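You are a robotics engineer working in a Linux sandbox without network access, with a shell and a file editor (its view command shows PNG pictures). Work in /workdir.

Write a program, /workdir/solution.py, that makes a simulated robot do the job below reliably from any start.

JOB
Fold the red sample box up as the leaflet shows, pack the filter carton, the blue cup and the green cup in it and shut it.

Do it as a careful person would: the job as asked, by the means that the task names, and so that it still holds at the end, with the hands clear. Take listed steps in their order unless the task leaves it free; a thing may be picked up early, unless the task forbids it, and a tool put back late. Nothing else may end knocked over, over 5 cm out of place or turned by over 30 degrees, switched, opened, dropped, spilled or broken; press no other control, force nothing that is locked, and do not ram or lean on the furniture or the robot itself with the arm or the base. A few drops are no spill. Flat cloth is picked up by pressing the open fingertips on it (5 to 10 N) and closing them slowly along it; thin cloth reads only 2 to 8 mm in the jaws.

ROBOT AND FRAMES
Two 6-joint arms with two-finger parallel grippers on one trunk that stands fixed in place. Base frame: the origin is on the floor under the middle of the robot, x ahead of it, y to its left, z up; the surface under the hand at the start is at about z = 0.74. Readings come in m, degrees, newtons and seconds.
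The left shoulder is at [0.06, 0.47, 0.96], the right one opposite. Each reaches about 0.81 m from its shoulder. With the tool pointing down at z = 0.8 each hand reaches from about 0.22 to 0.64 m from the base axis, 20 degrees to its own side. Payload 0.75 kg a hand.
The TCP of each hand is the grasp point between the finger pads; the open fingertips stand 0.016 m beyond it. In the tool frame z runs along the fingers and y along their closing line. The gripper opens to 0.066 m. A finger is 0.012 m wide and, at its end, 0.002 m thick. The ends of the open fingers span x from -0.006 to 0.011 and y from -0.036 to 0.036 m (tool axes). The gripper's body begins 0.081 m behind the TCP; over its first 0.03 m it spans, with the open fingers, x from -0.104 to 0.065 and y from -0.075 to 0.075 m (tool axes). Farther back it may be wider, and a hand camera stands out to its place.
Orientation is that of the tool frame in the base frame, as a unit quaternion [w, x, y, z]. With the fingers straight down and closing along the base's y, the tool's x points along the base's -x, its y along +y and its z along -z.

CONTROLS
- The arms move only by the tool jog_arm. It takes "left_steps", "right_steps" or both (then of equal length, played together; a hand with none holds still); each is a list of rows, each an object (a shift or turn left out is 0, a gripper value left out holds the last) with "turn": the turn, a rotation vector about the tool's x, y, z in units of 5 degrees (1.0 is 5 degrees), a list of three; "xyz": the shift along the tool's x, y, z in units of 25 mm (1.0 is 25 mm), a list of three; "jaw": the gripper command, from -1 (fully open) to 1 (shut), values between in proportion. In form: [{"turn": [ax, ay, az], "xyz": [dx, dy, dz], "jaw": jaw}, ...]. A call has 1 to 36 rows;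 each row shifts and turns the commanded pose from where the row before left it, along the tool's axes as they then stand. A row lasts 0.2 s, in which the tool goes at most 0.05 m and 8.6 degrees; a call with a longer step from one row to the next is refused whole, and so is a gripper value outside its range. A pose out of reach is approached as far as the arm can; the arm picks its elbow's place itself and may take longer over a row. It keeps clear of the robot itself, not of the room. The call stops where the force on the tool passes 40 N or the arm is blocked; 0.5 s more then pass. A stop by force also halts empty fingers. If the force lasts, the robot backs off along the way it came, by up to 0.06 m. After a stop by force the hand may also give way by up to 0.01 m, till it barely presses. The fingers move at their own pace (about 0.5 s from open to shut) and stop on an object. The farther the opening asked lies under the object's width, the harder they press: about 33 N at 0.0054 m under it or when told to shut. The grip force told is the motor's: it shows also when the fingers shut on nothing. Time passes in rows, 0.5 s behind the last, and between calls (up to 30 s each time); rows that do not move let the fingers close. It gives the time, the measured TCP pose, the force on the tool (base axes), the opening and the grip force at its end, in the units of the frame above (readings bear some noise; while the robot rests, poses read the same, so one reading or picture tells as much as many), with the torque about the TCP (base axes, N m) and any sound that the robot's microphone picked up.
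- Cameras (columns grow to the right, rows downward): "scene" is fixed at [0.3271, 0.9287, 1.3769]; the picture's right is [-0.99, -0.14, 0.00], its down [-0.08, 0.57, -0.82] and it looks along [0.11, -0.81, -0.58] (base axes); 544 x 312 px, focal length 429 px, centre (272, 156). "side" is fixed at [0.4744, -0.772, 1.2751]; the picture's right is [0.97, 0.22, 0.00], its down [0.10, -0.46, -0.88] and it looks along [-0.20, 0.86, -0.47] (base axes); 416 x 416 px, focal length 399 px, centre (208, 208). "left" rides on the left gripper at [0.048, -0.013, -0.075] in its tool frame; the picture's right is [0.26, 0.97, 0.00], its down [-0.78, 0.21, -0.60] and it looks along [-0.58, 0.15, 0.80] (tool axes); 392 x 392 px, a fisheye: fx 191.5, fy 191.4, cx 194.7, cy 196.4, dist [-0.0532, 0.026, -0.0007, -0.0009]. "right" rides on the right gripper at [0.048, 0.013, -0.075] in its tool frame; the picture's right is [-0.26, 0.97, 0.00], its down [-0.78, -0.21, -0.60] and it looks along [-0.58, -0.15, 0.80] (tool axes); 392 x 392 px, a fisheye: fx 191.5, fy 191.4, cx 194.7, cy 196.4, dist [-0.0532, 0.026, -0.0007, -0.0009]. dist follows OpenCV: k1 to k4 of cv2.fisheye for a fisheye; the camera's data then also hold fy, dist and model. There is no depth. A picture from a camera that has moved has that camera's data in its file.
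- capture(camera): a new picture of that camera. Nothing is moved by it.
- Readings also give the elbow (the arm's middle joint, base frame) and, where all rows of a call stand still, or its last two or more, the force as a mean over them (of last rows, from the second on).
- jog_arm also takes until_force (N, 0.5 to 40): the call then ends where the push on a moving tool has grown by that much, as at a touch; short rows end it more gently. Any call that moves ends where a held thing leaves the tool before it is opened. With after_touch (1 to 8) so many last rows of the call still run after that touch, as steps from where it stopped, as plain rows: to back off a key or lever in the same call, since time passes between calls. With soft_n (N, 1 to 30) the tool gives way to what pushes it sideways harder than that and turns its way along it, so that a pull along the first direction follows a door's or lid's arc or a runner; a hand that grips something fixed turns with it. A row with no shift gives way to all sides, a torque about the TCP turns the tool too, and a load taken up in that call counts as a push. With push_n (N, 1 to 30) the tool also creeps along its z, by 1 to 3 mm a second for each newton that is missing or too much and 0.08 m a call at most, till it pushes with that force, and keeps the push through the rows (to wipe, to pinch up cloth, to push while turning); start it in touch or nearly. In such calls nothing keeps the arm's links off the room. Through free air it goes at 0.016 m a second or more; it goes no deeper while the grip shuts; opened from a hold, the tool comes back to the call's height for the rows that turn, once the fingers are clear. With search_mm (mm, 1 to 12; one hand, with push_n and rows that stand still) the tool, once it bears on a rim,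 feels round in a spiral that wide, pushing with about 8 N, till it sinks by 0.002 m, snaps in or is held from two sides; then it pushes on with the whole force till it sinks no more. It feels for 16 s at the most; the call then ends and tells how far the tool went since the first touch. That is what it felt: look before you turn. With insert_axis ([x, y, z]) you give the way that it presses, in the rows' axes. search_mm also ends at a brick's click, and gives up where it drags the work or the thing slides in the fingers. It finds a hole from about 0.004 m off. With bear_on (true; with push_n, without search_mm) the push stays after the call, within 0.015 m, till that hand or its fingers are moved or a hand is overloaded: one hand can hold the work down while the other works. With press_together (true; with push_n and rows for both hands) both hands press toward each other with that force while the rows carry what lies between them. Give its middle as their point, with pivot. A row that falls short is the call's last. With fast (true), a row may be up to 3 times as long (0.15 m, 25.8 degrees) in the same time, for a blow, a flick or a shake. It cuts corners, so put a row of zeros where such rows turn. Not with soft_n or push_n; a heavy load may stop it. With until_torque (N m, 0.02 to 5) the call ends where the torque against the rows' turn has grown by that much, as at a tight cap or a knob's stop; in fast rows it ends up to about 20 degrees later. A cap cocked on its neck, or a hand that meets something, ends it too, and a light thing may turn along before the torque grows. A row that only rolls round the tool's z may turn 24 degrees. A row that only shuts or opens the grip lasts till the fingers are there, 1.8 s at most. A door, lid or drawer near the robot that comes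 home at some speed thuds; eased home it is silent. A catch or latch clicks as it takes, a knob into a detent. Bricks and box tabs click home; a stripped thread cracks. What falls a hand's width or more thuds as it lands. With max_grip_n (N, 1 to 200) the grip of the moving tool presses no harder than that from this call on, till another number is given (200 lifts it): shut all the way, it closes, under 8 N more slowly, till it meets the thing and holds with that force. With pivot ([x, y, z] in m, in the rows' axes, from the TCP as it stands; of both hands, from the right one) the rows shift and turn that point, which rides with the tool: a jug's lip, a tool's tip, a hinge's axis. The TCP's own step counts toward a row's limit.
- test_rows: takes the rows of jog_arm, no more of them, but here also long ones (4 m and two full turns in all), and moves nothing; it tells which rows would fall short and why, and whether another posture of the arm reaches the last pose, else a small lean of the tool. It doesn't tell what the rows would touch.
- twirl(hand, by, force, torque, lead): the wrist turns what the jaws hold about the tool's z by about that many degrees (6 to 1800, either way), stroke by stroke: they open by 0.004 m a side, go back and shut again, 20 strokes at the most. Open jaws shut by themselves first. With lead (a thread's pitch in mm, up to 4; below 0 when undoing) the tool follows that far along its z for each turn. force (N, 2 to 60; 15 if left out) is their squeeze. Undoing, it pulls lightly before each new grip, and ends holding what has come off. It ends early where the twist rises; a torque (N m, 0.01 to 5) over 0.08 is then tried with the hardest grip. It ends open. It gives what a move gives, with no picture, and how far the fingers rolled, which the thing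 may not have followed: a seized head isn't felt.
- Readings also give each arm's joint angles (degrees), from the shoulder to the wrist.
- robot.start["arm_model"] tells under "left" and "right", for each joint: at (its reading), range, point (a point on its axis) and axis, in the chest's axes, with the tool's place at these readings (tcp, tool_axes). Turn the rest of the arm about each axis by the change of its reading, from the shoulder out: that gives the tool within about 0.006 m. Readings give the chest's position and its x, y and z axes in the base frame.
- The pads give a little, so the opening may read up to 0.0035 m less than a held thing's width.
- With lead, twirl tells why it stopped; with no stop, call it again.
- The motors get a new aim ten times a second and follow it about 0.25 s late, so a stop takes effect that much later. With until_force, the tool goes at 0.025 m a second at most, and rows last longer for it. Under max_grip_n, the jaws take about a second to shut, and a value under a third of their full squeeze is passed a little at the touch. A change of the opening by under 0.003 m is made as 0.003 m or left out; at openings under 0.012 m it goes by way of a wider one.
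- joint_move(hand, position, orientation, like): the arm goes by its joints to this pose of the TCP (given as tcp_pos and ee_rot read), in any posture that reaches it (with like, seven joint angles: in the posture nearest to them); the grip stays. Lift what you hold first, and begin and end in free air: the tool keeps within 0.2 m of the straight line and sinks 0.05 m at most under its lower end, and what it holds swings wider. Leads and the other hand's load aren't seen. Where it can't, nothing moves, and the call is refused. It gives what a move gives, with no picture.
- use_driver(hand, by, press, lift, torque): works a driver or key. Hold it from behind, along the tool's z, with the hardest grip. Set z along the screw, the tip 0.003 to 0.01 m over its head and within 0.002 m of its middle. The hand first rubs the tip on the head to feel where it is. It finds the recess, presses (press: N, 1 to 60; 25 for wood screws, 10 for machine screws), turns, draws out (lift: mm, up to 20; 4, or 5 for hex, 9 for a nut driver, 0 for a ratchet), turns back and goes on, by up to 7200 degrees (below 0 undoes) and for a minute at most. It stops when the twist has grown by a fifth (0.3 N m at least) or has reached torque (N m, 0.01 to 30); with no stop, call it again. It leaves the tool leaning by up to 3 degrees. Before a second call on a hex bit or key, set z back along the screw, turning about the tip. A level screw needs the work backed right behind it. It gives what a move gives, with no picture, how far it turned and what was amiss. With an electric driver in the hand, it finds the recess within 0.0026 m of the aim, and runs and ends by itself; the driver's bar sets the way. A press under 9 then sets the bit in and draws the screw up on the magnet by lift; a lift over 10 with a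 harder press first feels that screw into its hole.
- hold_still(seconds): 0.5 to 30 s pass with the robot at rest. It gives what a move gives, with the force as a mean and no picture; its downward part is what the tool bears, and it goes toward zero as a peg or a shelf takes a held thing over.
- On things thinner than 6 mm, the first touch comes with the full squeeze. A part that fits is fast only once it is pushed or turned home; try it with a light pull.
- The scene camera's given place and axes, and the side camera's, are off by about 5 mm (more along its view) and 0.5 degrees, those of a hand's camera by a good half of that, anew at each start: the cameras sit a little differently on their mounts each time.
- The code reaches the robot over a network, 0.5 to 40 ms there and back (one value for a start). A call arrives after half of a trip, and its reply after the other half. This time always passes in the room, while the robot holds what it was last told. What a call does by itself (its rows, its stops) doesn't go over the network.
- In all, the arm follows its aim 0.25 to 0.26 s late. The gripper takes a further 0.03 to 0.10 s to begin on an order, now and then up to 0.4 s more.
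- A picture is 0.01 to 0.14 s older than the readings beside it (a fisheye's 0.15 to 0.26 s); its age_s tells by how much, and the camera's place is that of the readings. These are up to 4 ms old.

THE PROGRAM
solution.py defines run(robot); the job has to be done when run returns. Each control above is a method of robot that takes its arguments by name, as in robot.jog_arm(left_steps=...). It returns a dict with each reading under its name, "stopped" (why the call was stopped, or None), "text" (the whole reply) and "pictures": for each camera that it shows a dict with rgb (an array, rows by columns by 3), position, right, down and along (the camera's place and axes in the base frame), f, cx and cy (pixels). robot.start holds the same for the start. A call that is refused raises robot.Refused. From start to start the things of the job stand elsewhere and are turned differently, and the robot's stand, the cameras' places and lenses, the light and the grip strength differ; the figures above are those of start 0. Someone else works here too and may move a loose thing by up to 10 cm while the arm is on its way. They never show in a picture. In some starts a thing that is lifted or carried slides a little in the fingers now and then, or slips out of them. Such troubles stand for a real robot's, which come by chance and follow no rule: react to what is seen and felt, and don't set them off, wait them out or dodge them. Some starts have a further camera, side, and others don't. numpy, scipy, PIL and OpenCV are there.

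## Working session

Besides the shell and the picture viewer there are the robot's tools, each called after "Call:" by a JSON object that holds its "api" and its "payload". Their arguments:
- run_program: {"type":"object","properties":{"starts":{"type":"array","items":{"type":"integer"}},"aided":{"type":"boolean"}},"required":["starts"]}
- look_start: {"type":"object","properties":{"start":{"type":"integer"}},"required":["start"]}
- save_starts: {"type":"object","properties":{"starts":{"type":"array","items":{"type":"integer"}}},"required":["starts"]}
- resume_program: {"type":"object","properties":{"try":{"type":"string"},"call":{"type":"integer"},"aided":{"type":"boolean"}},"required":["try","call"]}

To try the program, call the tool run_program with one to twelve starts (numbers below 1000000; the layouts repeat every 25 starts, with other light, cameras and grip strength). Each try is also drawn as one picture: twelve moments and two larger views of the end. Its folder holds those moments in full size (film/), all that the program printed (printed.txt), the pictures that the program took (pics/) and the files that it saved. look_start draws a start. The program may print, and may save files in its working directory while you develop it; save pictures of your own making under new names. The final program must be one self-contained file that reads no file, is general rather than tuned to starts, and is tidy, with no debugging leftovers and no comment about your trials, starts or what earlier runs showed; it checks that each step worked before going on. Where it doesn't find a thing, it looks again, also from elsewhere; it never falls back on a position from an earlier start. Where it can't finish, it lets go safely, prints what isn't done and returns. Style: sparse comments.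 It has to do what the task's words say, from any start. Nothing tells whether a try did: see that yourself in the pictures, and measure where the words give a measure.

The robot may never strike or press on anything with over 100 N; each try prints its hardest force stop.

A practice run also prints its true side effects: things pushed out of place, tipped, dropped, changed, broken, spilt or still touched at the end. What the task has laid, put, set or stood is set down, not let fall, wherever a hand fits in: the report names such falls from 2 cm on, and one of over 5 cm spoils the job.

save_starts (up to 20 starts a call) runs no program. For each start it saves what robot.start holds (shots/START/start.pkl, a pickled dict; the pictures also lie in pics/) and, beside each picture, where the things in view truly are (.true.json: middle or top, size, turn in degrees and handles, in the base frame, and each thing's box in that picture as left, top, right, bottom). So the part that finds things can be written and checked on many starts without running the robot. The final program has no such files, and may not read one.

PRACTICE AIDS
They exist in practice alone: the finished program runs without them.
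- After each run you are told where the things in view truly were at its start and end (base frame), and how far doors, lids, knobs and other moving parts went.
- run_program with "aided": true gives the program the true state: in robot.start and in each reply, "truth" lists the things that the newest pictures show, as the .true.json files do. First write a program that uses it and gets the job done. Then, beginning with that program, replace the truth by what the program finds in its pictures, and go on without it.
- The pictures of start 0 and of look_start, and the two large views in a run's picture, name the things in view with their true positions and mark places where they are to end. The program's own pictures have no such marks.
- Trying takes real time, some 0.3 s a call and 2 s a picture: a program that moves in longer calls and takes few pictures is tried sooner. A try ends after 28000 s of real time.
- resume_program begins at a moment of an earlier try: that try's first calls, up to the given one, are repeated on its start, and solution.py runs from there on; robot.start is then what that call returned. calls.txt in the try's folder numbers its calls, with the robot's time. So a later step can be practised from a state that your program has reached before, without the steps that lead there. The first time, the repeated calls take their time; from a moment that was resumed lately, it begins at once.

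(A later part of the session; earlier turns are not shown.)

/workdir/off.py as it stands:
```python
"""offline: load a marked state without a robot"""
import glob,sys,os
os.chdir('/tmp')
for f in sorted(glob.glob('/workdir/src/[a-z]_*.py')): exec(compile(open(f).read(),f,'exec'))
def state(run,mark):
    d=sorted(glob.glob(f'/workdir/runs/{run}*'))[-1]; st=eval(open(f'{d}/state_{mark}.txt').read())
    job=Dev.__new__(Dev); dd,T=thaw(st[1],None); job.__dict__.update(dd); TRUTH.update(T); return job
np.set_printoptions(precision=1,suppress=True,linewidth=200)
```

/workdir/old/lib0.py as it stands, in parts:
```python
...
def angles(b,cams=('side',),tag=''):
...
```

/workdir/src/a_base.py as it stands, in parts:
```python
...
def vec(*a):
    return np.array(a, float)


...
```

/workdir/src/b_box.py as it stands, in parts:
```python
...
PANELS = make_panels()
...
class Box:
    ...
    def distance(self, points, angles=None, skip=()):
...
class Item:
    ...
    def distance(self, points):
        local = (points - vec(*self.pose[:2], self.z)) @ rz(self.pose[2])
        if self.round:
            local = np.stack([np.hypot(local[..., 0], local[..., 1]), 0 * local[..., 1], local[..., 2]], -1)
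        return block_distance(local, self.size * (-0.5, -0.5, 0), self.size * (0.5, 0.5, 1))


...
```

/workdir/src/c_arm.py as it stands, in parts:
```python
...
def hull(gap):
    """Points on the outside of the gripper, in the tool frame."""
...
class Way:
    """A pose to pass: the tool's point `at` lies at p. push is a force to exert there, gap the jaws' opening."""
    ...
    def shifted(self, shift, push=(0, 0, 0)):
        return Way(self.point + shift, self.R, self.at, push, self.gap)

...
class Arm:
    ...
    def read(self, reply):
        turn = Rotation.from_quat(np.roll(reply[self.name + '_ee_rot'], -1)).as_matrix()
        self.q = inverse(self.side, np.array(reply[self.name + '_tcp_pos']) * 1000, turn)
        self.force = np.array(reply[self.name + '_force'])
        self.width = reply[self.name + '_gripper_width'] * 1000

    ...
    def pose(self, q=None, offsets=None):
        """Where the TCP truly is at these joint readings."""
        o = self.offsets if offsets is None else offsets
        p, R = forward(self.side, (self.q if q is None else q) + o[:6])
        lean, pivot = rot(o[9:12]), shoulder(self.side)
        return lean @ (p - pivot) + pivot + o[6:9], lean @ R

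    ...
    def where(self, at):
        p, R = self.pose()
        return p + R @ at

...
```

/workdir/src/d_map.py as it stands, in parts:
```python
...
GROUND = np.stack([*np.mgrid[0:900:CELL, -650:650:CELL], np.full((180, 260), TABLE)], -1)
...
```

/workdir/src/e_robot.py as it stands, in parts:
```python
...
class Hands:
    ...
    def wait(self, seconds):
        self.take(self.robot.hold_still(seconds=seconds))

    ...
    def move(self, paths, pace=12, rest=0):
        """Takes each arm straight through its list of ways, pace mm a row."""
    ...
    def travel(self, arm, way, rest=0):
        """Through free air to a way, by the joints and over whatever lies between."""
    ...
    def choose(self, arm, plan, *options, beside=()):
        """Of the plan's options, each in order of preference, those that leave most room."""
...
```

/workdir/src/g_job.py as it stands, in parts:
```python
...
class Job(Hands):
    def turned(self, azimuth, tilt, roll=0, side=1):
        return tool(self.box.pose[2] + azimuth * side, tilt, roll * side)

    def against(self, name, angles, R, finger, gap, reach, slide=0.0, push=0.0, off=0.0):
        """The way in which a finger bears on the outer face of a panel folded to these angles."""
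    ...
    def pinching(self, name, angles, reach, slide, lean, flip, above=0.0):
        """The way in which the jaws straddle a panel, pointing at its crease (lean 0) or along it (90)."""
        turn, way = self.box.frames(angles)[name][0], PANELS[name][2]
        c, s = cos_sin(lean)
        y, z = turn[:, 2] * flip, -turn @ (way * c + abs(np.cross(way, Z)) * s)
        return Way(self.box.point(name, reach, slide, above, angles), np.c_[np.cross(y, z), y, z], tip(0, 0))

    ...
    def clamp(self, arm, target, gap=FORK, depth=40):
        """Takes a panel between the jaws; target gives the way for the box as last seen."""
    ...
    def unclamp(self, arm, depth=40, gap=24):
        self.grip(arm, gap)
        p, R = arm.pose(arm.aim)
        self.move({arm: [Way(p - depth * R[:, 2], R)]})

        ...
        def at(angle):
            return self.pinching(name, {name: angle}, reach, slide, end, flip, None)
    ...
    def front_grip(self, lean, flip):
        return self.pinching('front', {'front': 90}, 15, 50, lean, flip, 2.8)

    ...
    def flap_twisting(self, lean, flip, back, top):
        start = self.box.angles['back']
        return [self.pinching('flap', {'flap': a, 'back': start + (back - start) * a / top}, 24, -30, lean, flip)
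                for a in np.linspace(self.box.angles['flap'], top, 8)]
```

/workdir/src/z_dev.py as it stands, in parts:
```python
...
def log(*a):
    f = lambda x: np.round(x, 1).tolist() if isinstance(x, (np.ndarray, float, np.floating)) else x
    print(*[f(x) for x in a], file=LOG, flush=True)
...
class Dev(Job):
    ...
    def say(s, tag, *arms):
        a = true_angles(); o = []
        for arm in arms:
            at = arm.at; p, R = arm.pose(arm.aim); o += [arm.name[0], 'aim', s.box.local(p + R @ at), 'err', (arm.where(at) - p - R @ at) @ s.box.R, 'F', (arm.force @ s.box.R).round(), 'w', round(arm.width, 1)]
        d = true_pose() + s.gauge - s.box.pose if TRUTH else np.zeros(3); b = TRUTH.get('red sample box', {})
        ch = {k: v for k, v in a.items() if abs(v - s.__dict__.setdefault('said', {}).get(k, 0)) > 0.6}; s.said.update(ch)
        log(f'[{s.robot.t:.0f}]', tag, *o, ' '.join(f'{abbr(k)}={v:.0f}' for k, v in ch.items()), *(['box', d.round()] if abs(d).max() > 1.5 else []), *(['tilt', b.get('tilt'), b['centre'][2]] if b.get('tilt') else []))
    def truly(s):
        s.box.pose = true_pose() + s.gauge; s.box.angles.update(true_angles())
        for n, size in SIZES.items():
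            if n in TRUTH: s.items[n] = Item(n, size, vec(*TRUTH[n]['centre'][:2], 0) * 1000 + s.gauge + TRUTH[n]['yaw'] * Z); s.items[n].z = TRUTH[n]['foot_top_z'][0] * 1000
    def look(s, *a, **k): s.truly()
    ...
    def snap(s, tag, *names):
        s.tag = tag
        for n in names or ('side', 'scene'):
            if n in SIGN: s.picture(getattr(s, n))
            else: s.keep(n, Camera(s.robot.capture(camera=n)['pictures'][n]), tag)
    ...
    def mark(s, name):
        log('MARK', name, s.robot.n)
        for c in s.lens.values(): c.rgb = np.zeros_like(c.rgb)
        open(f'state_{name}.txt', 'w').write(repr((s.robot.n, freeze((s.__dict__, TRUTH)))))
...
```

```bash
cd /workdir && ./L | sed 's/aim \[[^]]*\] //g'
```

```text
HEARD click, click
[509] latched inner=100 front=90 top=80 sL=89
MARK latched 265
[525] got l err [-1.9, -0.1, -2.4] F [0.0, -0.0, 4.0] w 8.3 inner=100 top=80 box [-2.0, 1.0, 0.0]
[531] slid l err [-0.3, -0.6, -0.4] F [20.0, -3.0, -7.0] w 8.3 
30
[536] pitched l err [-1.1, -0.0, 0.7] F [14.0, -3.0, -7.0] w 8.3 back=-0 box [-3.0, 4.0, 0.0] tilt 16 0.8
[0.482, -0.243, 0.827] [450.8, -275.2, 829.8]
[540] shut r err [-2.8, 0.2, 1.2] F [-1.0, -2.0, 4.0] w 1.8  box [-3.0, 4.0, 0.0] tilt 16 0.8
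[540] up r err [-0.4, 0.2, 0.1] F [8.0, 9.0, -8.0] w 1.8 l err [0.4, 0.5, 1.7] F [-13.0, 3.0, 4.0] w 8.3 back=5 lid=4 box [-1.0, 2.0, 0.0] tilt 12 0.8
[541] up r err [0.2, -0.5, 0.8] F [10.0, 8.0, -8.0] w 1.8 l err [0.4, 0.8, 1.1] F [-15.0, 3.0, 2.0] w 8.3 front=90 back=11 lid=8 flap=-1 tilt 7 0.8
[542] up r err [1.2, -1.4, 0.3] F [8.0, 9.0, -9.0] w 1.8 l err [0.5, 0.6, 0.9] F [-17.0, 3.0, 3.0] w 8.3 inner=100 top=81 back=18 lid=12 tilt 1 0.7
[544] up r err [1.7, -1.8, 1.2] F [8.0, 10.0, -6.0] w 1.8 l err [0.1, 1.3, 1.2] F [-15.0, 3.0, 3.0] w 8.3 back=33 tilt 1 0.7
[546] up r err [2.1, -2.5, 3.1] F [5.0, 11.0, -4.0] w 1.8 l err [0.3, 1.0, 1.3] F [-13.0, 2.0, 2.0] w 8.3 beR=86 back=49 beL=86 flap=-2 tilt 2 0.7
[548] up r err [3.1, -1.8, 3.0] F [2.0, 3.0, -6.0] w 1.8 l err [0.4, 1.3, 1.0] F [-13.0, 2.0, 3.0] w 8.3 beR=88 back=64 beL=88 tilt 1 0.7
[549] up r err [2.8, -1.4, 2.1] F [4.0, -10.0, -1.0] w 1.8 l err [0.2, 0.2, 0.5] F [-10.0, 2.0, 2.0] w 8.3 beR=89 front=90 back=81 beL=89 lid=11
[563] out beR=86 back=39 beL=86 lid=0 flap=0
MARK back 295
[60, 1, 55] 29.7
[572] shut r err [-0.6, -0.3, 0.2] F [3.0, 6.0, -4.0] w 1.8  tilt 1 0.7
[573] twist r err [-0.5, -0.3, 2.2] F [5.0, 6.0, -7.0] w 1.8 back=43 lid=-0 wR=17
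[574] twist r err [-0.6, -0.2, 1.2] F [-0.0, -1.0, -8.0] w 1.8 back=46 lid=0 wR=34 box [2.0, 1.0, 0.0]
[575] twist r err [0.6, -0.1, 0.1] F [-1.0, -10.0, -1.0] w 1.8 back=49 lid=2 wR=53 box [2.0, 1.0, 0.0]
[577] twist r err [1.1, -0.2, 0.1] F [0.0, -11.0, -1.0] w 1.8 back=51 lid=3 wR=71 box [2.0, 1.0, 0.0]
[578] twist r err [1.0, -0.0, -0.2] F [1.0, -10.0, -1.0] w 1.8 back=52 wR=89 box [2.0, 1.0, 0.0]
[580] twist r err [0.4, -0.9, 0.3] F [0.0, -12.0, -1.0] w 1.8 wR=107 box [2.0, 1.0, -1.0]
[581] twist r err [1.3, 0.7, 0.1] F [-0.0, -14.0, -0.0] w 1.8 wR=126 box [2.0, 1.0, 0.0]
[582] twist r err [0.7, 0.4, 0.0] F [-1.0, -15.0, -1.0] w 1.8 wR=144 box [2.0, 2.0, 0.0]
[595] held  box [2.0, 2.0, 0.0]
[600] out back=39 lid=0 wR=86
[607] slid l err [-0.3, -0.3, 0.6] F [-10.0, -3.0, 3.0] w 8.3 
[70, 1, 55] 22.7
[615] shut r err [-0.1, 1.6, 2.6] F [-0.0, 3.0, -2.0] w 1.8 
[617] twist r err [2.2, 1.2, -0.0] F [-2.0, 20.0, -5.0] w 1.8 back=42 lid=1 wL=16
[618] twist r err [2.6, 0.6, -0.1] F [-3.0, 19.0, -3.0] w 1.8 back=45 wL=34
[619] twist r err [2.7, 1.3, 0.5] F [-4.0, 16.0, -4.0] w 1.8 back=48 wL=52
[620] twist r err [2.0, 2.2, 0.9] F [-6.0, 16.0, -3.0] w 1.8 back=52 lid=2 wL=70
[622] twist r err [2.0, 1.1, 0.9] F [-7.0, 14.0, -3.0] w 1.8 back=52 wL=88
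[623] twist r err [1.9, 1.0, 1.7] F [-6.0, 13.0, -4.0] w 1.8 wL=106
[624] twist r err [1.3, 0.9, 2.4] F [-6.0, 12.0, -5.0] w 1.8 wL=124
[626] twist r err [0.8, 0.9, 2.7] F [-6.0, 12.0, -5.0] w 1.8 back=53 lid=1 wL=143 flap=-1 tilt 1 0.7
[638] held  box [1.0, -2.0, 0.0] tilt 1 0.7
[644] out inner=100 top=80 back=39 lid=0 wL=85
[652] slid l err [0.6, 0.5, 0.1] F [2.0, 1.0, 5.0] w 8.3  tilt 1 0.7
MARK wings 339
END 339 652.5 real 125
```

```bash
cd /workdir
cat >> src/g_job.py <<'E'

    def lid_pushing(self, roll, azimuth, stops):
        return [self.against('lid', {'back': back, 'lid': lid}, self.turned(azimuth, 45, 90 * roll), roll, 48.0, 38, -10, push)
                for back, lid, push in stops]

    def tucking(self, azimuth, roll, stops):
        return [self.against('flap', {'back': 88, 'lid': lid, 'flap': flap}, self.turned(azimuth, 45, roll), 0, 0.0, 20, 10,
                             max(push, 0), max(-push, 0)) for lid, flap, push in stops]
E
cat > x7.py <<'E'
class Test(Dev):
    def test(s, stage):
        L, R = s.arms; box = s.box; s.look()
        grip = lambda: s.front_grip(0, 1)
        if stage == 'wings':
            s.move({L: [grip().shifted(0, -5*Z)]})
            o = s.choose(R, lambda *a: s.flap_twisting(*a, 118), (-15, 0, -30, -45), (1, -1), (40, 25), beside=[grip()]); log(o, s.room)
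            s.clamp(R, lambda: s.flap_twisting(*o, 118)[0]); s.say('shut', R); ways = s.flap_twisting(*o, 118)
            for w in ways[1:]: s.move({R: [w]}); s.say('twist', R)
            s.wait(6); s.say('held'); s.move({R: ways[-2:-5:-1]}); s.unclamp(R); s.say('out'); s.look()
            s.snap('flap', 'side'); s.mark('flap'); stage = 'flap'
        if stage == 'flap':
            b = box.angles['back']
            stops = [(b, 0, 0), (55, 3, 2), (70, 5, 2), (85, 6, 3), (90, 14, 6), (90, 26, 7), (90, 38, 7), (90, 50, 6), (89, 60, 6)]
            o = s.choose(R, lambda r, a: s.lid_pushing(r, a, stops), (1, -1), (180, 165, 150)); log(o, s.room)
            ways = s.lid_pushing(*o, stops); w = ways[0].shifted(box.R @ vec(25, 0, -10))
            s.travel(R, w.shifted(box.R @ vec(60, 0, 30))); s.move({R: [w]})
            for w in ways: s.move({R: [w]}, 6); s.say('push', R)
            s.unclamp(L, 55); s.say('let go'); s.look(); s.snap('ajar', 'side', 'left'); s.mark('ajar'); stage = 'ajar'
        if stage == 'ajar':
            f, e = box.angles['flap'], box.angles['lid']
            stops = [(e, f, -15), (e, f, 0), (e, f + 15, 3), (e + 1, 95, 6), (e + 2, 110, 8), (68, 110, 8), (75, 106, 8), (75, 98, -8)]
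            o = s.choose(L, lambda a, r: s.tucking(a, r, stops), (0, -20, 20, -40, 40), (0, 90, -90)); log(o, s.room)
            ways = s.tucking(*o, stops); s.travel(L, ways[0])
            for w, st in zip(ways[1:], stops[1:]):
                s.move({L: [w], R: s.lid_pushing(1 if R.at[1] > 0 else -1, 180, [(89, st[0], 5)])}, 4); s.say('tuck', L)
            s.snap('tucked', 'side', 'left'); s.look()
            s.move({L: [ways[-1].shifted(50 * Z)]}); s.mark('tucked')
            Rr = s.turned(o[0], 25, o[1])
            for lid, p in ((box.angles['lid'], -10), (80, 4), (85, 6), (90, 10), (90, 18)):
                s.move({L: [s.against('lid', {'back': 90, 'lid': lid}, Rr, 0, 0.0, 100, 0, max(p, 0), max(-p, 0))]}, 4); s.say('press', L)
            s.move({R: [Way(R.where(R.at), R.pose(R.aim)[1], R.at).shifted(box.R @ vec(30, 0, 30))]}); s.wait(8); s.say('right off')
            s.move({L: [Way(L.where(L.at), Rr, L.at).shifted(50 * Z)]}, 4); s.say('left off'); s.wait(15); s.say('later'); s.snap('shut', 'side', 'left')
E
./mk x7.py 045 wings
```

```text
runs/045_start2 MARK wings 339
```

Call:
{"api": "resume_program", "payload": {"try": "045_start2", "call": 339, "aided": true}}

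```text
start 2: the program ran to its end; ended at 689 s after 24 calls; force stops 1, the hardest at 50 N; side effects: sample box front is still touched; sample box inner is still touched; sample box flap is still touched; picture: runs/046_start2/film.png
truly, at the start (base frame, m): red sample box middle [0.388, -0.023, 0.741], turned -85.0 degrees; filter carton middle [0.5, 0.246, 0.755], turned 0.0 degrees; red sample box inside top [0.39, -0.023, 0.743], turned -85.0 degrees; blue cup middle [0.348, -0.228, 0.756], turned -110.0 degrees; green cup middle [0.498, -0.216, 0.754], turned 70.0 degrees; red sample box right side middle [0.399, -0.139, 0.741], turned to 0.0 degrees (shut 90.0, open 0.0); red sample box left side middle [0.378, 0.093, 0.741], turned to 0.0 degrees (shut 90.0, open 0.0); red sample box right back ear middle [0.486, -0.131, 0.741], turned to 0.0 degrees (shut 90.0, open 0.0); red sample box left front ear middle [0.289, 0.085, 0.741], turned to -0.0 degrees (shut 90.0, open 0.0); red sample box right front ear middle [0.309, -0.146, 0.741], turned to -0.0 degrees (shut 90.0, open 0.0); red sample box front wall middle [0.3, -0.031, 0.741], turned to -0.0 degrees (shut 90.0, open 0.0); red sample box left back ear middle [0.466, 0.1, 0.741], turned to 0.0 degrees (shut 90.0, open 0.0); red sample box wall top middle [0.272, -0.033, 0.741], turned to -0.0 degrees (shut 90.0, open 0.0); red sample box right lid wing middle [0.572, -0.112, 0.741], turned to 0.0 degrees (shut 90.0, open 0.0); red sample box inner wall middle [0.245, -0.035, 0.741], turned to -0.0 degrees (shut 90.0, open 0.0); red sample box back wall middle [0.477, -0.015, 0.741], turned to -0.0 degrees (shut 90.0, open 0.0)
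truly, at the end (base frame, m): red sample box middle [0.331, -0.059, 0.742], turned -139.0 degrees; filter carton middle [0.5, 0.246, 0.755], turned 0.0 degrees; red sample box inside top [0.332, -0.06, 0.743], turned -139.0 degrees; green cup middle [0.417, -0.451, 0.754], turned 42.0 degrees; red sample box lid flap middle [0.488, -0.242, 0.777], turned to 52.0 degrees (shut 90.0, open 0.0); red sample box inner wall middle [0.293, -0.015, 0.768], turned to 100.1 degrees (shut 90.0, open 0.0); red sample box front wall middle [0.289, -0.01, 0.766], turned to 89.7 degrees (shut 90.0, open 0.0); red sample box wall top middle [0.291, -0.013, 0.791], turned to 80.3 degrees (shut 90.0, open 0.0); red sample box left side middle [0.4, 0.001, 0.766], turned to 88.8 degrees (shut 90.0, open 0.0); red sample box lid middle [0.443, -0.189, 0.754], turned to -3.1 degrees (shut 90.0, open 0.0); red sample box right front ear middle [0.243, -0.054, 0.767], turned to 89.6 degrees (shut 90.0, open 0.0); red sample box right lid wing middle [0.377, -0.248, 0.773], turned to 85.7 degrees (shut 90.0, open 0.0); red sample box left back ear middle [0.421, -0.064, 0.767], turned to 86.0 degrees (shut 90.0, open 0.0); red sample box left lid wing middle [0.511, -0.132, 0.772], turned to 85.0 degrees (shut 90.0, open 0.0); red sample box right side middle [0.261, -0.119, 0.766], turned to 88.8 degrees (shut 90.0, open 0.0); red sample box back wall middle [0.389, -0.126, 0.745], turned to 8.4 degrees (shut 90.0, open 0.0)
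truly, parts that move: red sample box right side turns from 90 (shut) to 0 (open) degrees: 0 at the start, 0 to 89.8 on the way, 88.8 at the end; red sample box left side turns from 90 (shut) to 0 (open) degrees: 0 at the start, 0 to 89.8 on the way, 88.8 at the end; red sample box right back ear turns from 90 (shut) to 0 (open) degrees: 0 at the start, 0 to 88.9 on the way, 86.2 at the end; red sample box left front ear turns from 90 (shut) to 0 (open) degrees: -0 at the start, -0 to -0 on the way, -0 at the end; red sample box right front ear turns from 90 (shut) to 0 (open) degrees: -0 at the start, -0 to 89.6 on the way, 89.6 at the end; red sample box front wall turns from 90 (shut) to 0 (open) degrees: -0 at the start, -0 to 90.5 on the way, 89.7 at the end; red sample box left back ear turns from 90 (shut) to 0 (open) degrees: 0 at the start, 0 to 88.9 on the way, 86 at the end; red sample box wall top turns from 90 (shut) to 0 (open) degrees: -0 at the start, -0 to 95.7 on the way, 80.3 at the end
```

```bash
cd /workdir && ./L | sed 's/aim \[[^]]*\] //g'; python3 show.py side,left -p 0 0 50 150 -c 4 -s 400
```

```text
[-15, 1, 25] 29
[664] shut r err [0.9, 1.5, -0.1] F [-5.0, -8.0, 2.0] w 1.8 
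[665] twist r err [-0.7, 1.1, 1.9] F [7.0, 12.0, -3.0] w 1.8 back=37 flap=14 lid=1
[666] twist r err [-0.7, 1.6, 2.8] F [4.0, 13.0, -2.0] w 1.8 back=35 flap=30
[667] twist r err [-0.6, 1.9, 2.6] F [2.0, 13.0, -2.0] w 1.8 back=33 flap=47
[668] twist r err [-0.8, 2.2, 3.1] F [1.0, 9.0, 1.0] w 1.8 back=31 flap=64
[669] twist r err [0.3, 3.2, 2.0] F [-1.0, 0.0, 4.0] w 1.8 back=28 flap=82
[671] twist r err [-0.0, 3.4, 2.6] F [3.0, -12.0, 4.0] w 1.8 back=26 flap=99
[672] twist r err [-0.7, 4.1, 3.1] F [2.0, -11.0, 4.0] w 1.8 back=25 flap=116
[678] held 
[683] out back=31 flap=67 lid=0
MARK flap 359
[1, 180] -5.6
STOP stopped in row 6 (right hand): the force on the tool passed its limit at 50 N (the readings are from after the stop); the commanded pose is now the me
File "solution.py", line 1078, in test File "solution.py", line 619, in move File "solution.py", line 604, in send
END 363 688.6 real 21
```

View /workdir/v/a.png

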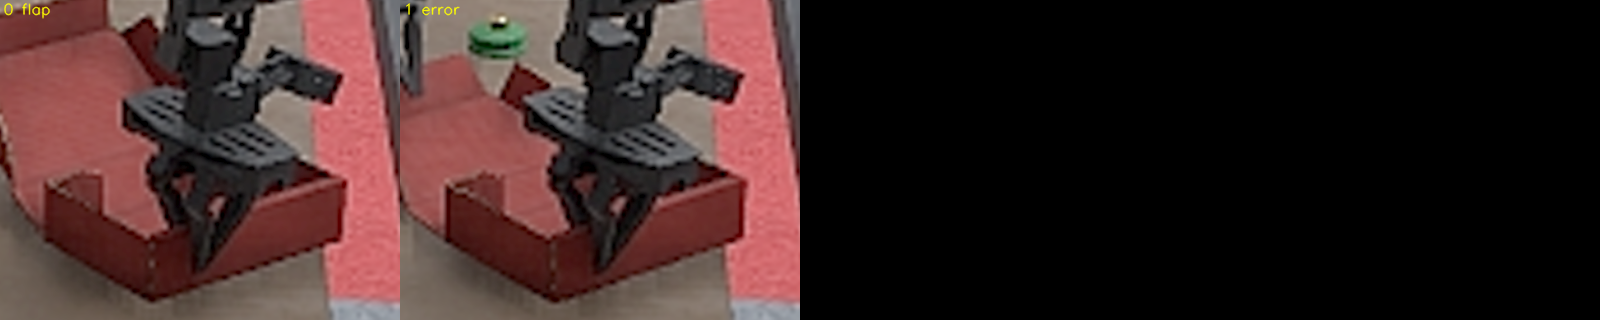

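```bash
cd /workdir && python3 - <<'E'
p='/workdir/src/g_job.py'; t=open(p).read()
a=t.index('    def lid_pushing('); b=t.index('    def tucking(')
t=t[:a]+'''    def lid_pushing(self, roll, azimuth, stops):
        return [self.against('lid', {'back': back, 'lid': lid}, self.turned(azimuth, 50, roll), 0, 0.0, reach, slide,
                             max(push, 0), max(-push, 0)) for back, lid, reach, slide, push in stops]

'''+t[b:]
open(p,'w').write(t)
p='/workdir/x7.py'; t=open(p).read()
a=t.index("            stops = [(b, 0, 0)"); b=t.index("            for w in ways: s.move({R: [w]}, 6)")
t=t[:a]+'''            stops = [(b, 0, 50, -72, -10), (b, 0, 50, -72, 0), (50, 3, 48, -70, 2), (70, 5, 44, -66, 3), (85, 6, 40, -62, 4), (90, 14, 38, -60, 7), (90, 26, 36, -60, 8), (90, 38, 35, -60, 7), (90, 50, 35, -60, 6), (89, 60, 35, -60, 6)]
            s.o = o = s.choose(R, lambda r, a: s.lid_pushing(r, a, stops), (0, 90, -90, 180), (100, 90, 115)); log(o, s.room)
            ways = s.lid_pushing(*o, stops); w = ways[0].shifted(box.R @ vec(0, -35, 20))
            s.travel(R, w)
'''+t[b:]
t=t.replace("s.lid_pushing(1 if R.at[1] > 0 else -1, 180, [(89, st[0], 5)])","s.lid_pushing(*s.o, [(89, st[0], 35, -60, 6)])")
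open(p,'w').write(t)
E
./mk x7.py 046 flap
```

```text
runs/046_start2 MARK flap 359
```

Call:
{"api": "resume_program", "payload": {"try": "046_start2", "call": 359, "aided": true}}

```text
start 2: the program ran to its end; ended at 707 s after 18 calls; force stops 1, the hardest at 40 N; side effects: sample box front is still touched; sample box inner is still touched; sample box lid is still touched; sample box left dust is still touched; picture: runs/047_start2/film.png
truly, at the start (base frame, m): red sample box middle [0.388, -0.023, 0.741], turned -85.0 degrees; filter carton middle [0.5, 0.246, 0.755], turned 0.0 degrees; red sample box inside top [0.39, -0.023, 0.743], turned -85.0 degrees; blue cup middle [0.348, -0.228, 0.756], turned -110.0 degrees; green cup middle [0.498, -0.216, 0.754], turned 70.0 degrees; red sample box right side middle [0.399, -0.139, 0.741], turned to 0.0 degrees (shut 90.0, open 0.0); red sample box left side middle [0.378, 0.093, 0.741], turned to 0.0 degrees (shut 90.0, open 0.0); red sample box right back ear middle [0.486, -0.131, 0.741], turned to 0.0 degrees (shut 90.0, open 0.0); red sample box left front ear middle [0.289, 0.085, 0.741], turned to -0.0 degrees (shut 90.0, open 0.0); red sample box right front ear middle [0.309, -0.146, 0.741], turned to -0.0 degrees (shut 90.0, open 0.0); red sample box front wall middle [0.3, -0.031, 0.741], turned to -0.0 degrees (shut 90.0, open 0.0); red sample box left back ear middle [0.466, 0.1, 0.741], turned to 0.0 degrees (shut 90.0, open 0.0); red sample box wall top middle [0.272, -0.033, 0.741], turned to -0.0 degrees (shut 90.0, open 0.0); red sample box right lid wing middle [0.572, -0.112, 0.741], turned to 0.0 degrees (shut 90.0, open 0.0); red sample box inner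 wall middle [0.245, -0.035, 0.741], turned to -0.0 degrees (shut 90.0, open 0.0); red sample box back wall middle [0.477, -0.015, 0.741], turned to -0.0 degrees (shut 90.0, open 0.0)
truly, at the end (base frame, m): red sample box middle [0.288, -0.079, 0.796], turned -146.0 degrees; filter carton middle [0.5, 0.246, 0.755], turned 0.0 degrees; red sample box inside top [0.289, -0.081, 0.798], turned -146.0 degrees; green cup middle [0.417, -0.451, 0.754], turned 42.0 degrees; red sample box back wall middle [0.324, -0.13, 0.826], turned to 90.5 degrees (shut 90.0, open 0.0); red sample box inner wall middle [0.256, -0.029, 0.817], turned to 98.1 degrees (shut 90.0, open 0.0); red sample box front wall middle [0.252, -0.024, 0.816], turned to 89.6 degrees (shut 90.0, open 0.0); red sample box wall top middle [0.254, -0.024, 0.841], turned to 82.4 degrees (shut 90.0, open 0.0); red sample box right back ear middle [0.269, -0.163, 0.829], turned to 90.0 degrees (shut 90.0, open 0.0); red sample box left side middle [0.364, -0.026, 0.816], turned to 88.8 degrees (shut 90.0, open 0.0); red sample box left back ear middle [0.376, -0.091, 0.822], turned to 90.0 degrees (shut 90.0, open 0.0); red sample box lid middle [0.316, -0.109, 0.906], turned to 14.5 degrees (shut 90.0, open 0.0); red sample box right side middle [0.212, -0.128, 0.826], turned to 88.8 degrees (shut 90.0, open 0.0); red sample box right lid wing middle [0.232, -0.144, 0.907], turned to 85.6 degrees (shut 90.0, open 0.0); red sample box left lid wing middle [0.383, -0.043, 0.897], turned to 68.7 degrees (shut 90.0, open 0.0); red sample box lid flap middle [0.296, -0.075, 0.963], turned to 65.6 degrees (shut 90.0, open 0.0)
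truly, parts that move: red sample box right side turns from 90 (shut) to 0 (open) degrees: 0 at the start, 0 to 88.8 on the way, 88.8 at the end; red sample box left side turns from 90 (shut) to 0 (open) degrees: 0 at the start, 0 to 88.8 on the way, 88.8 at the end; red sample box right back ear turns from 90 (shut) to 0 (open) degrees: 0 at the start, 0 to 90 on the way, 90 at the end; red sample box left front ear turns from 90 (shut) to 0 (open) degrees: -0 at the start, -0 to 89.9 on the way, 89.6 at the end; red sample box right front ear turns from 90 (shut) to 0 (open) degrees: -0 at the start, -0 to -0 on the way, -0 at the end; red sample box front wall turns from 90 (shut) to 0 (open) degrees: -0 at the start, -0 to 90.4 on the way, 89.6 at the end; red sample box left back ear turns from 90 (shut) to 0 (open) degrees: 0 at the start, 0 to 90.2 on the way, 90 at the end; red sample box wall top turns from 90 (shut) to 0 (open) degrees: -0 at the start, -0 to 82.4 on the way, 82.4 at the end
```

```bash
cd /workdir && ./L | sed 's/aim \[[^]]*\] //g'; python3 show.py side,left -p 0 0 50 150 -c 4 -s 400
```

```text
[90, 115] -36.1
[691] push r err [1.2, 1.9, 0.3] F [-1.0, -7.0, 6.0] w 0.0 
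[692] push r err [1.3, 2.0, 3.1] F [3.0, 5.0, -12.0] w 0.0 back=32
[694] push r err [-2.0, 1.4, 1.5] F [3.0, 7.0, -11.0] w 0.0 back=50
[696] push r err [-2.3, 1.1, 2.0] F [3.0, 9.0, -9.0] w 0.0 beL=88 lid=4 back=70
[698] push r err [-1.8, 0.5, 3.4] F [3.0, -0.0, -7.0] w 0.0 beL=89 lid=5 back=86 tilt 1 0.7
[699] push r err [-1.8, 0.2, -0.9] F [5.0, -9.0, 4.0] w 0.0 front=90 beL=90 lid=12 back=90 tilt 1 0.7
[700] push r err [-0.2, 0.9, -0.6] F [7.0, -6.0, 6.0] w 0.0 lid=19 box [-3.0, 0.0, -1.0] tilt 1 0.7
[701] push r err [5.1, 1.8, -1.5] F [7.0, -7.0, 7.0] w 0.0 lid=24 box [-3.0, 0.0, -2.0] tilt 1 0.7
[702] push r err [10.0, 3.1, -0.2] F [7.0, -5.0, 7.0] w 0.0 lid=29 box [-4.0, 0.0, -2.0] tilt 1 0.7
[702] push r err [14.0, 3.8, 0.2] F [8.0, -5.0, 9.0] w 0.0 flap=66 box [-4.0, 1.0, -2.0]
[705] let go inner=99 front=90 beL=89 lid=14 back=81 box [-41.0, 18.0, -29.0] tilt 12 0.8
MARK ajar 374
[-20, 0] 29
STOP stopped in row 7 (left hand): the force on the tool passed its limit at 40 N (the readings are from after the stop); the commanded pose is now the mea
File "solution.py", line 1085, in test File "solution.py", line 665, in travel File "solution.py", line 604, in send
END 377 707.0 real 14
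```

View /workdir/v/a.png

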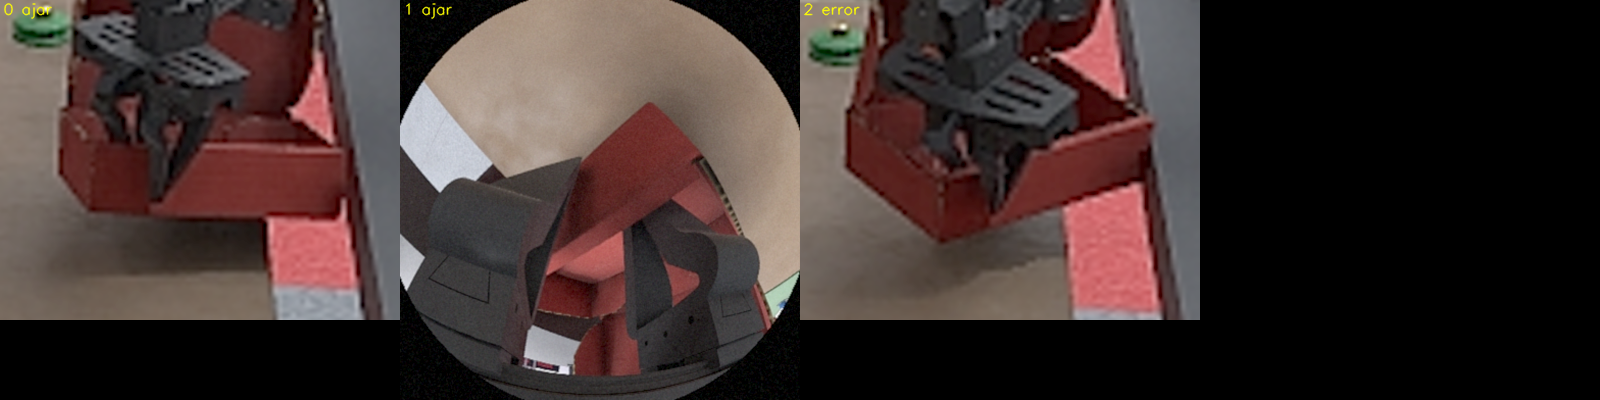

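```bash
cd /workdir && cat >> src/g_job.py <<'E'

    def corner_grip(self, flip):
        return self.pinching(('side', 1), {}, 32, -34, -48, flip)
E
cat > t17.py <<'E'
from off import *
job=state('046','flap'); job.items={}; job.stand=np.full(GROUND.shape[:2],500.); job.truly(); job.items={}
box=job.box; L,R=job.arms; b=40
for a in job.arms: a.offsets*=0
stops = [(b, 0, 50, -72, -10), (50, 3, 48, -70, 2), (70, 5, 44, -66, 3), (90, 14, 38, -60, 7), (90, 38, 35, -60, 7), (89, 60, 35, -60, 6), (89, 78, 35, -60, 6)]
ts=[(60,67,-15),(62,110,8),(75,106,8)]
for f in (1,-1):
  w=job.corner_grip(f); pts=w.tcp+hull(3.)@w.R.T
  print([round(box.distance(pts,{'back':90,'lid':l},skip=[k for k in PANELS if k not in ('lid','flap',('wing',1))]).min()) for l in (30,45,55,60,65,70)], box.distance(pts,skip=[('side',1)]).min())
for yaw in (-10,-20,-30,-40,-50):
 for y in (-50,-90):
  o=[]
  for x in (330,360,390):
    box.pose=vec(x,y,yaw); r=[]
    def c(*a,**k): v=job.choose(*a,**k); r.append((*v,max(-9,round(job.room)))); return v
    h=c(L,lambda f:[job.corner_grip(f)],(1,-1)); H=[job.corner_grip(*h)]
    p=c(R,lambda r,a:job.lid_pushing(r,a,stops),(0,90,-90,180),(100,90,115),beside=H)
    c(L,lambda a,r:job.tucking(a,r,ts),(0,-20,20),(0,90,-90),beside=job.lid_pushing(*p,stops)[-2:])
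    o.append(' '.join(','.join(map(str,v)) for v in r))
  print(yaw,y,' | '.join(o))
E
python3 t17.py
```

```text
[24, 15, 2, 0, 0, -1] -1.2706043407387368
[30, 17, 2, -1, 0, -1] -0.5485708376858708
-10 -50 -1,7 0,100,30 -20,0,-3 | -1,29 0,100,30 -20,0,13 | -1,29 0,90,29 0,0,30
-10 -90 -1,7 0,100,30 -20,0,-3 | -1,29 0,100,30 -20,0,13 | -1,29 0,90,29 -20,0,29
-20 -50 -1,25 0,100,30 -20,0,5 | -1,29 0,100,30 0,0,14 | -1,29 0,100,30 0,0,30
-20 -90 -1,25 0,100,30 -20,0,5 | -1,29 0,100,30 -20,0,18 | -1,29 0,100,30 0,0,30
-30 -50 -1,25 0,115,28 0,0,6 | -1,20 0,115,28 0,0,23 | -1,14 0,115,28 20,0,28
-30 -90 -1,25 0,115,28 0,0,6 | -1,20 0,115,28 0,0,23 | -1,15 0,100,30 0,0,30
-40 -50 -1,-9 0,115,3 0,0,10 | -1,-9 0,115,20 20,0,23 | -1,-9 0,115,28 20,0,28
-40 -90 1,11 0,115,11 0,0,10 | 1,5 0,115,27 20,0,23 | 1,-1 0,115,28 20,0,28
-50 -50 -1,-9 90,115,-9 20,0,7 | 1,-9 0,115,-9 20,0,26 | -1,-9 0,115,-9 20,0,21
-50 -90 -1,-9 90,115,-9 20,0,7 | -1,-9 0,115,-9 20,0,28 | -1,-9 0,115,-6 20,0,27
```

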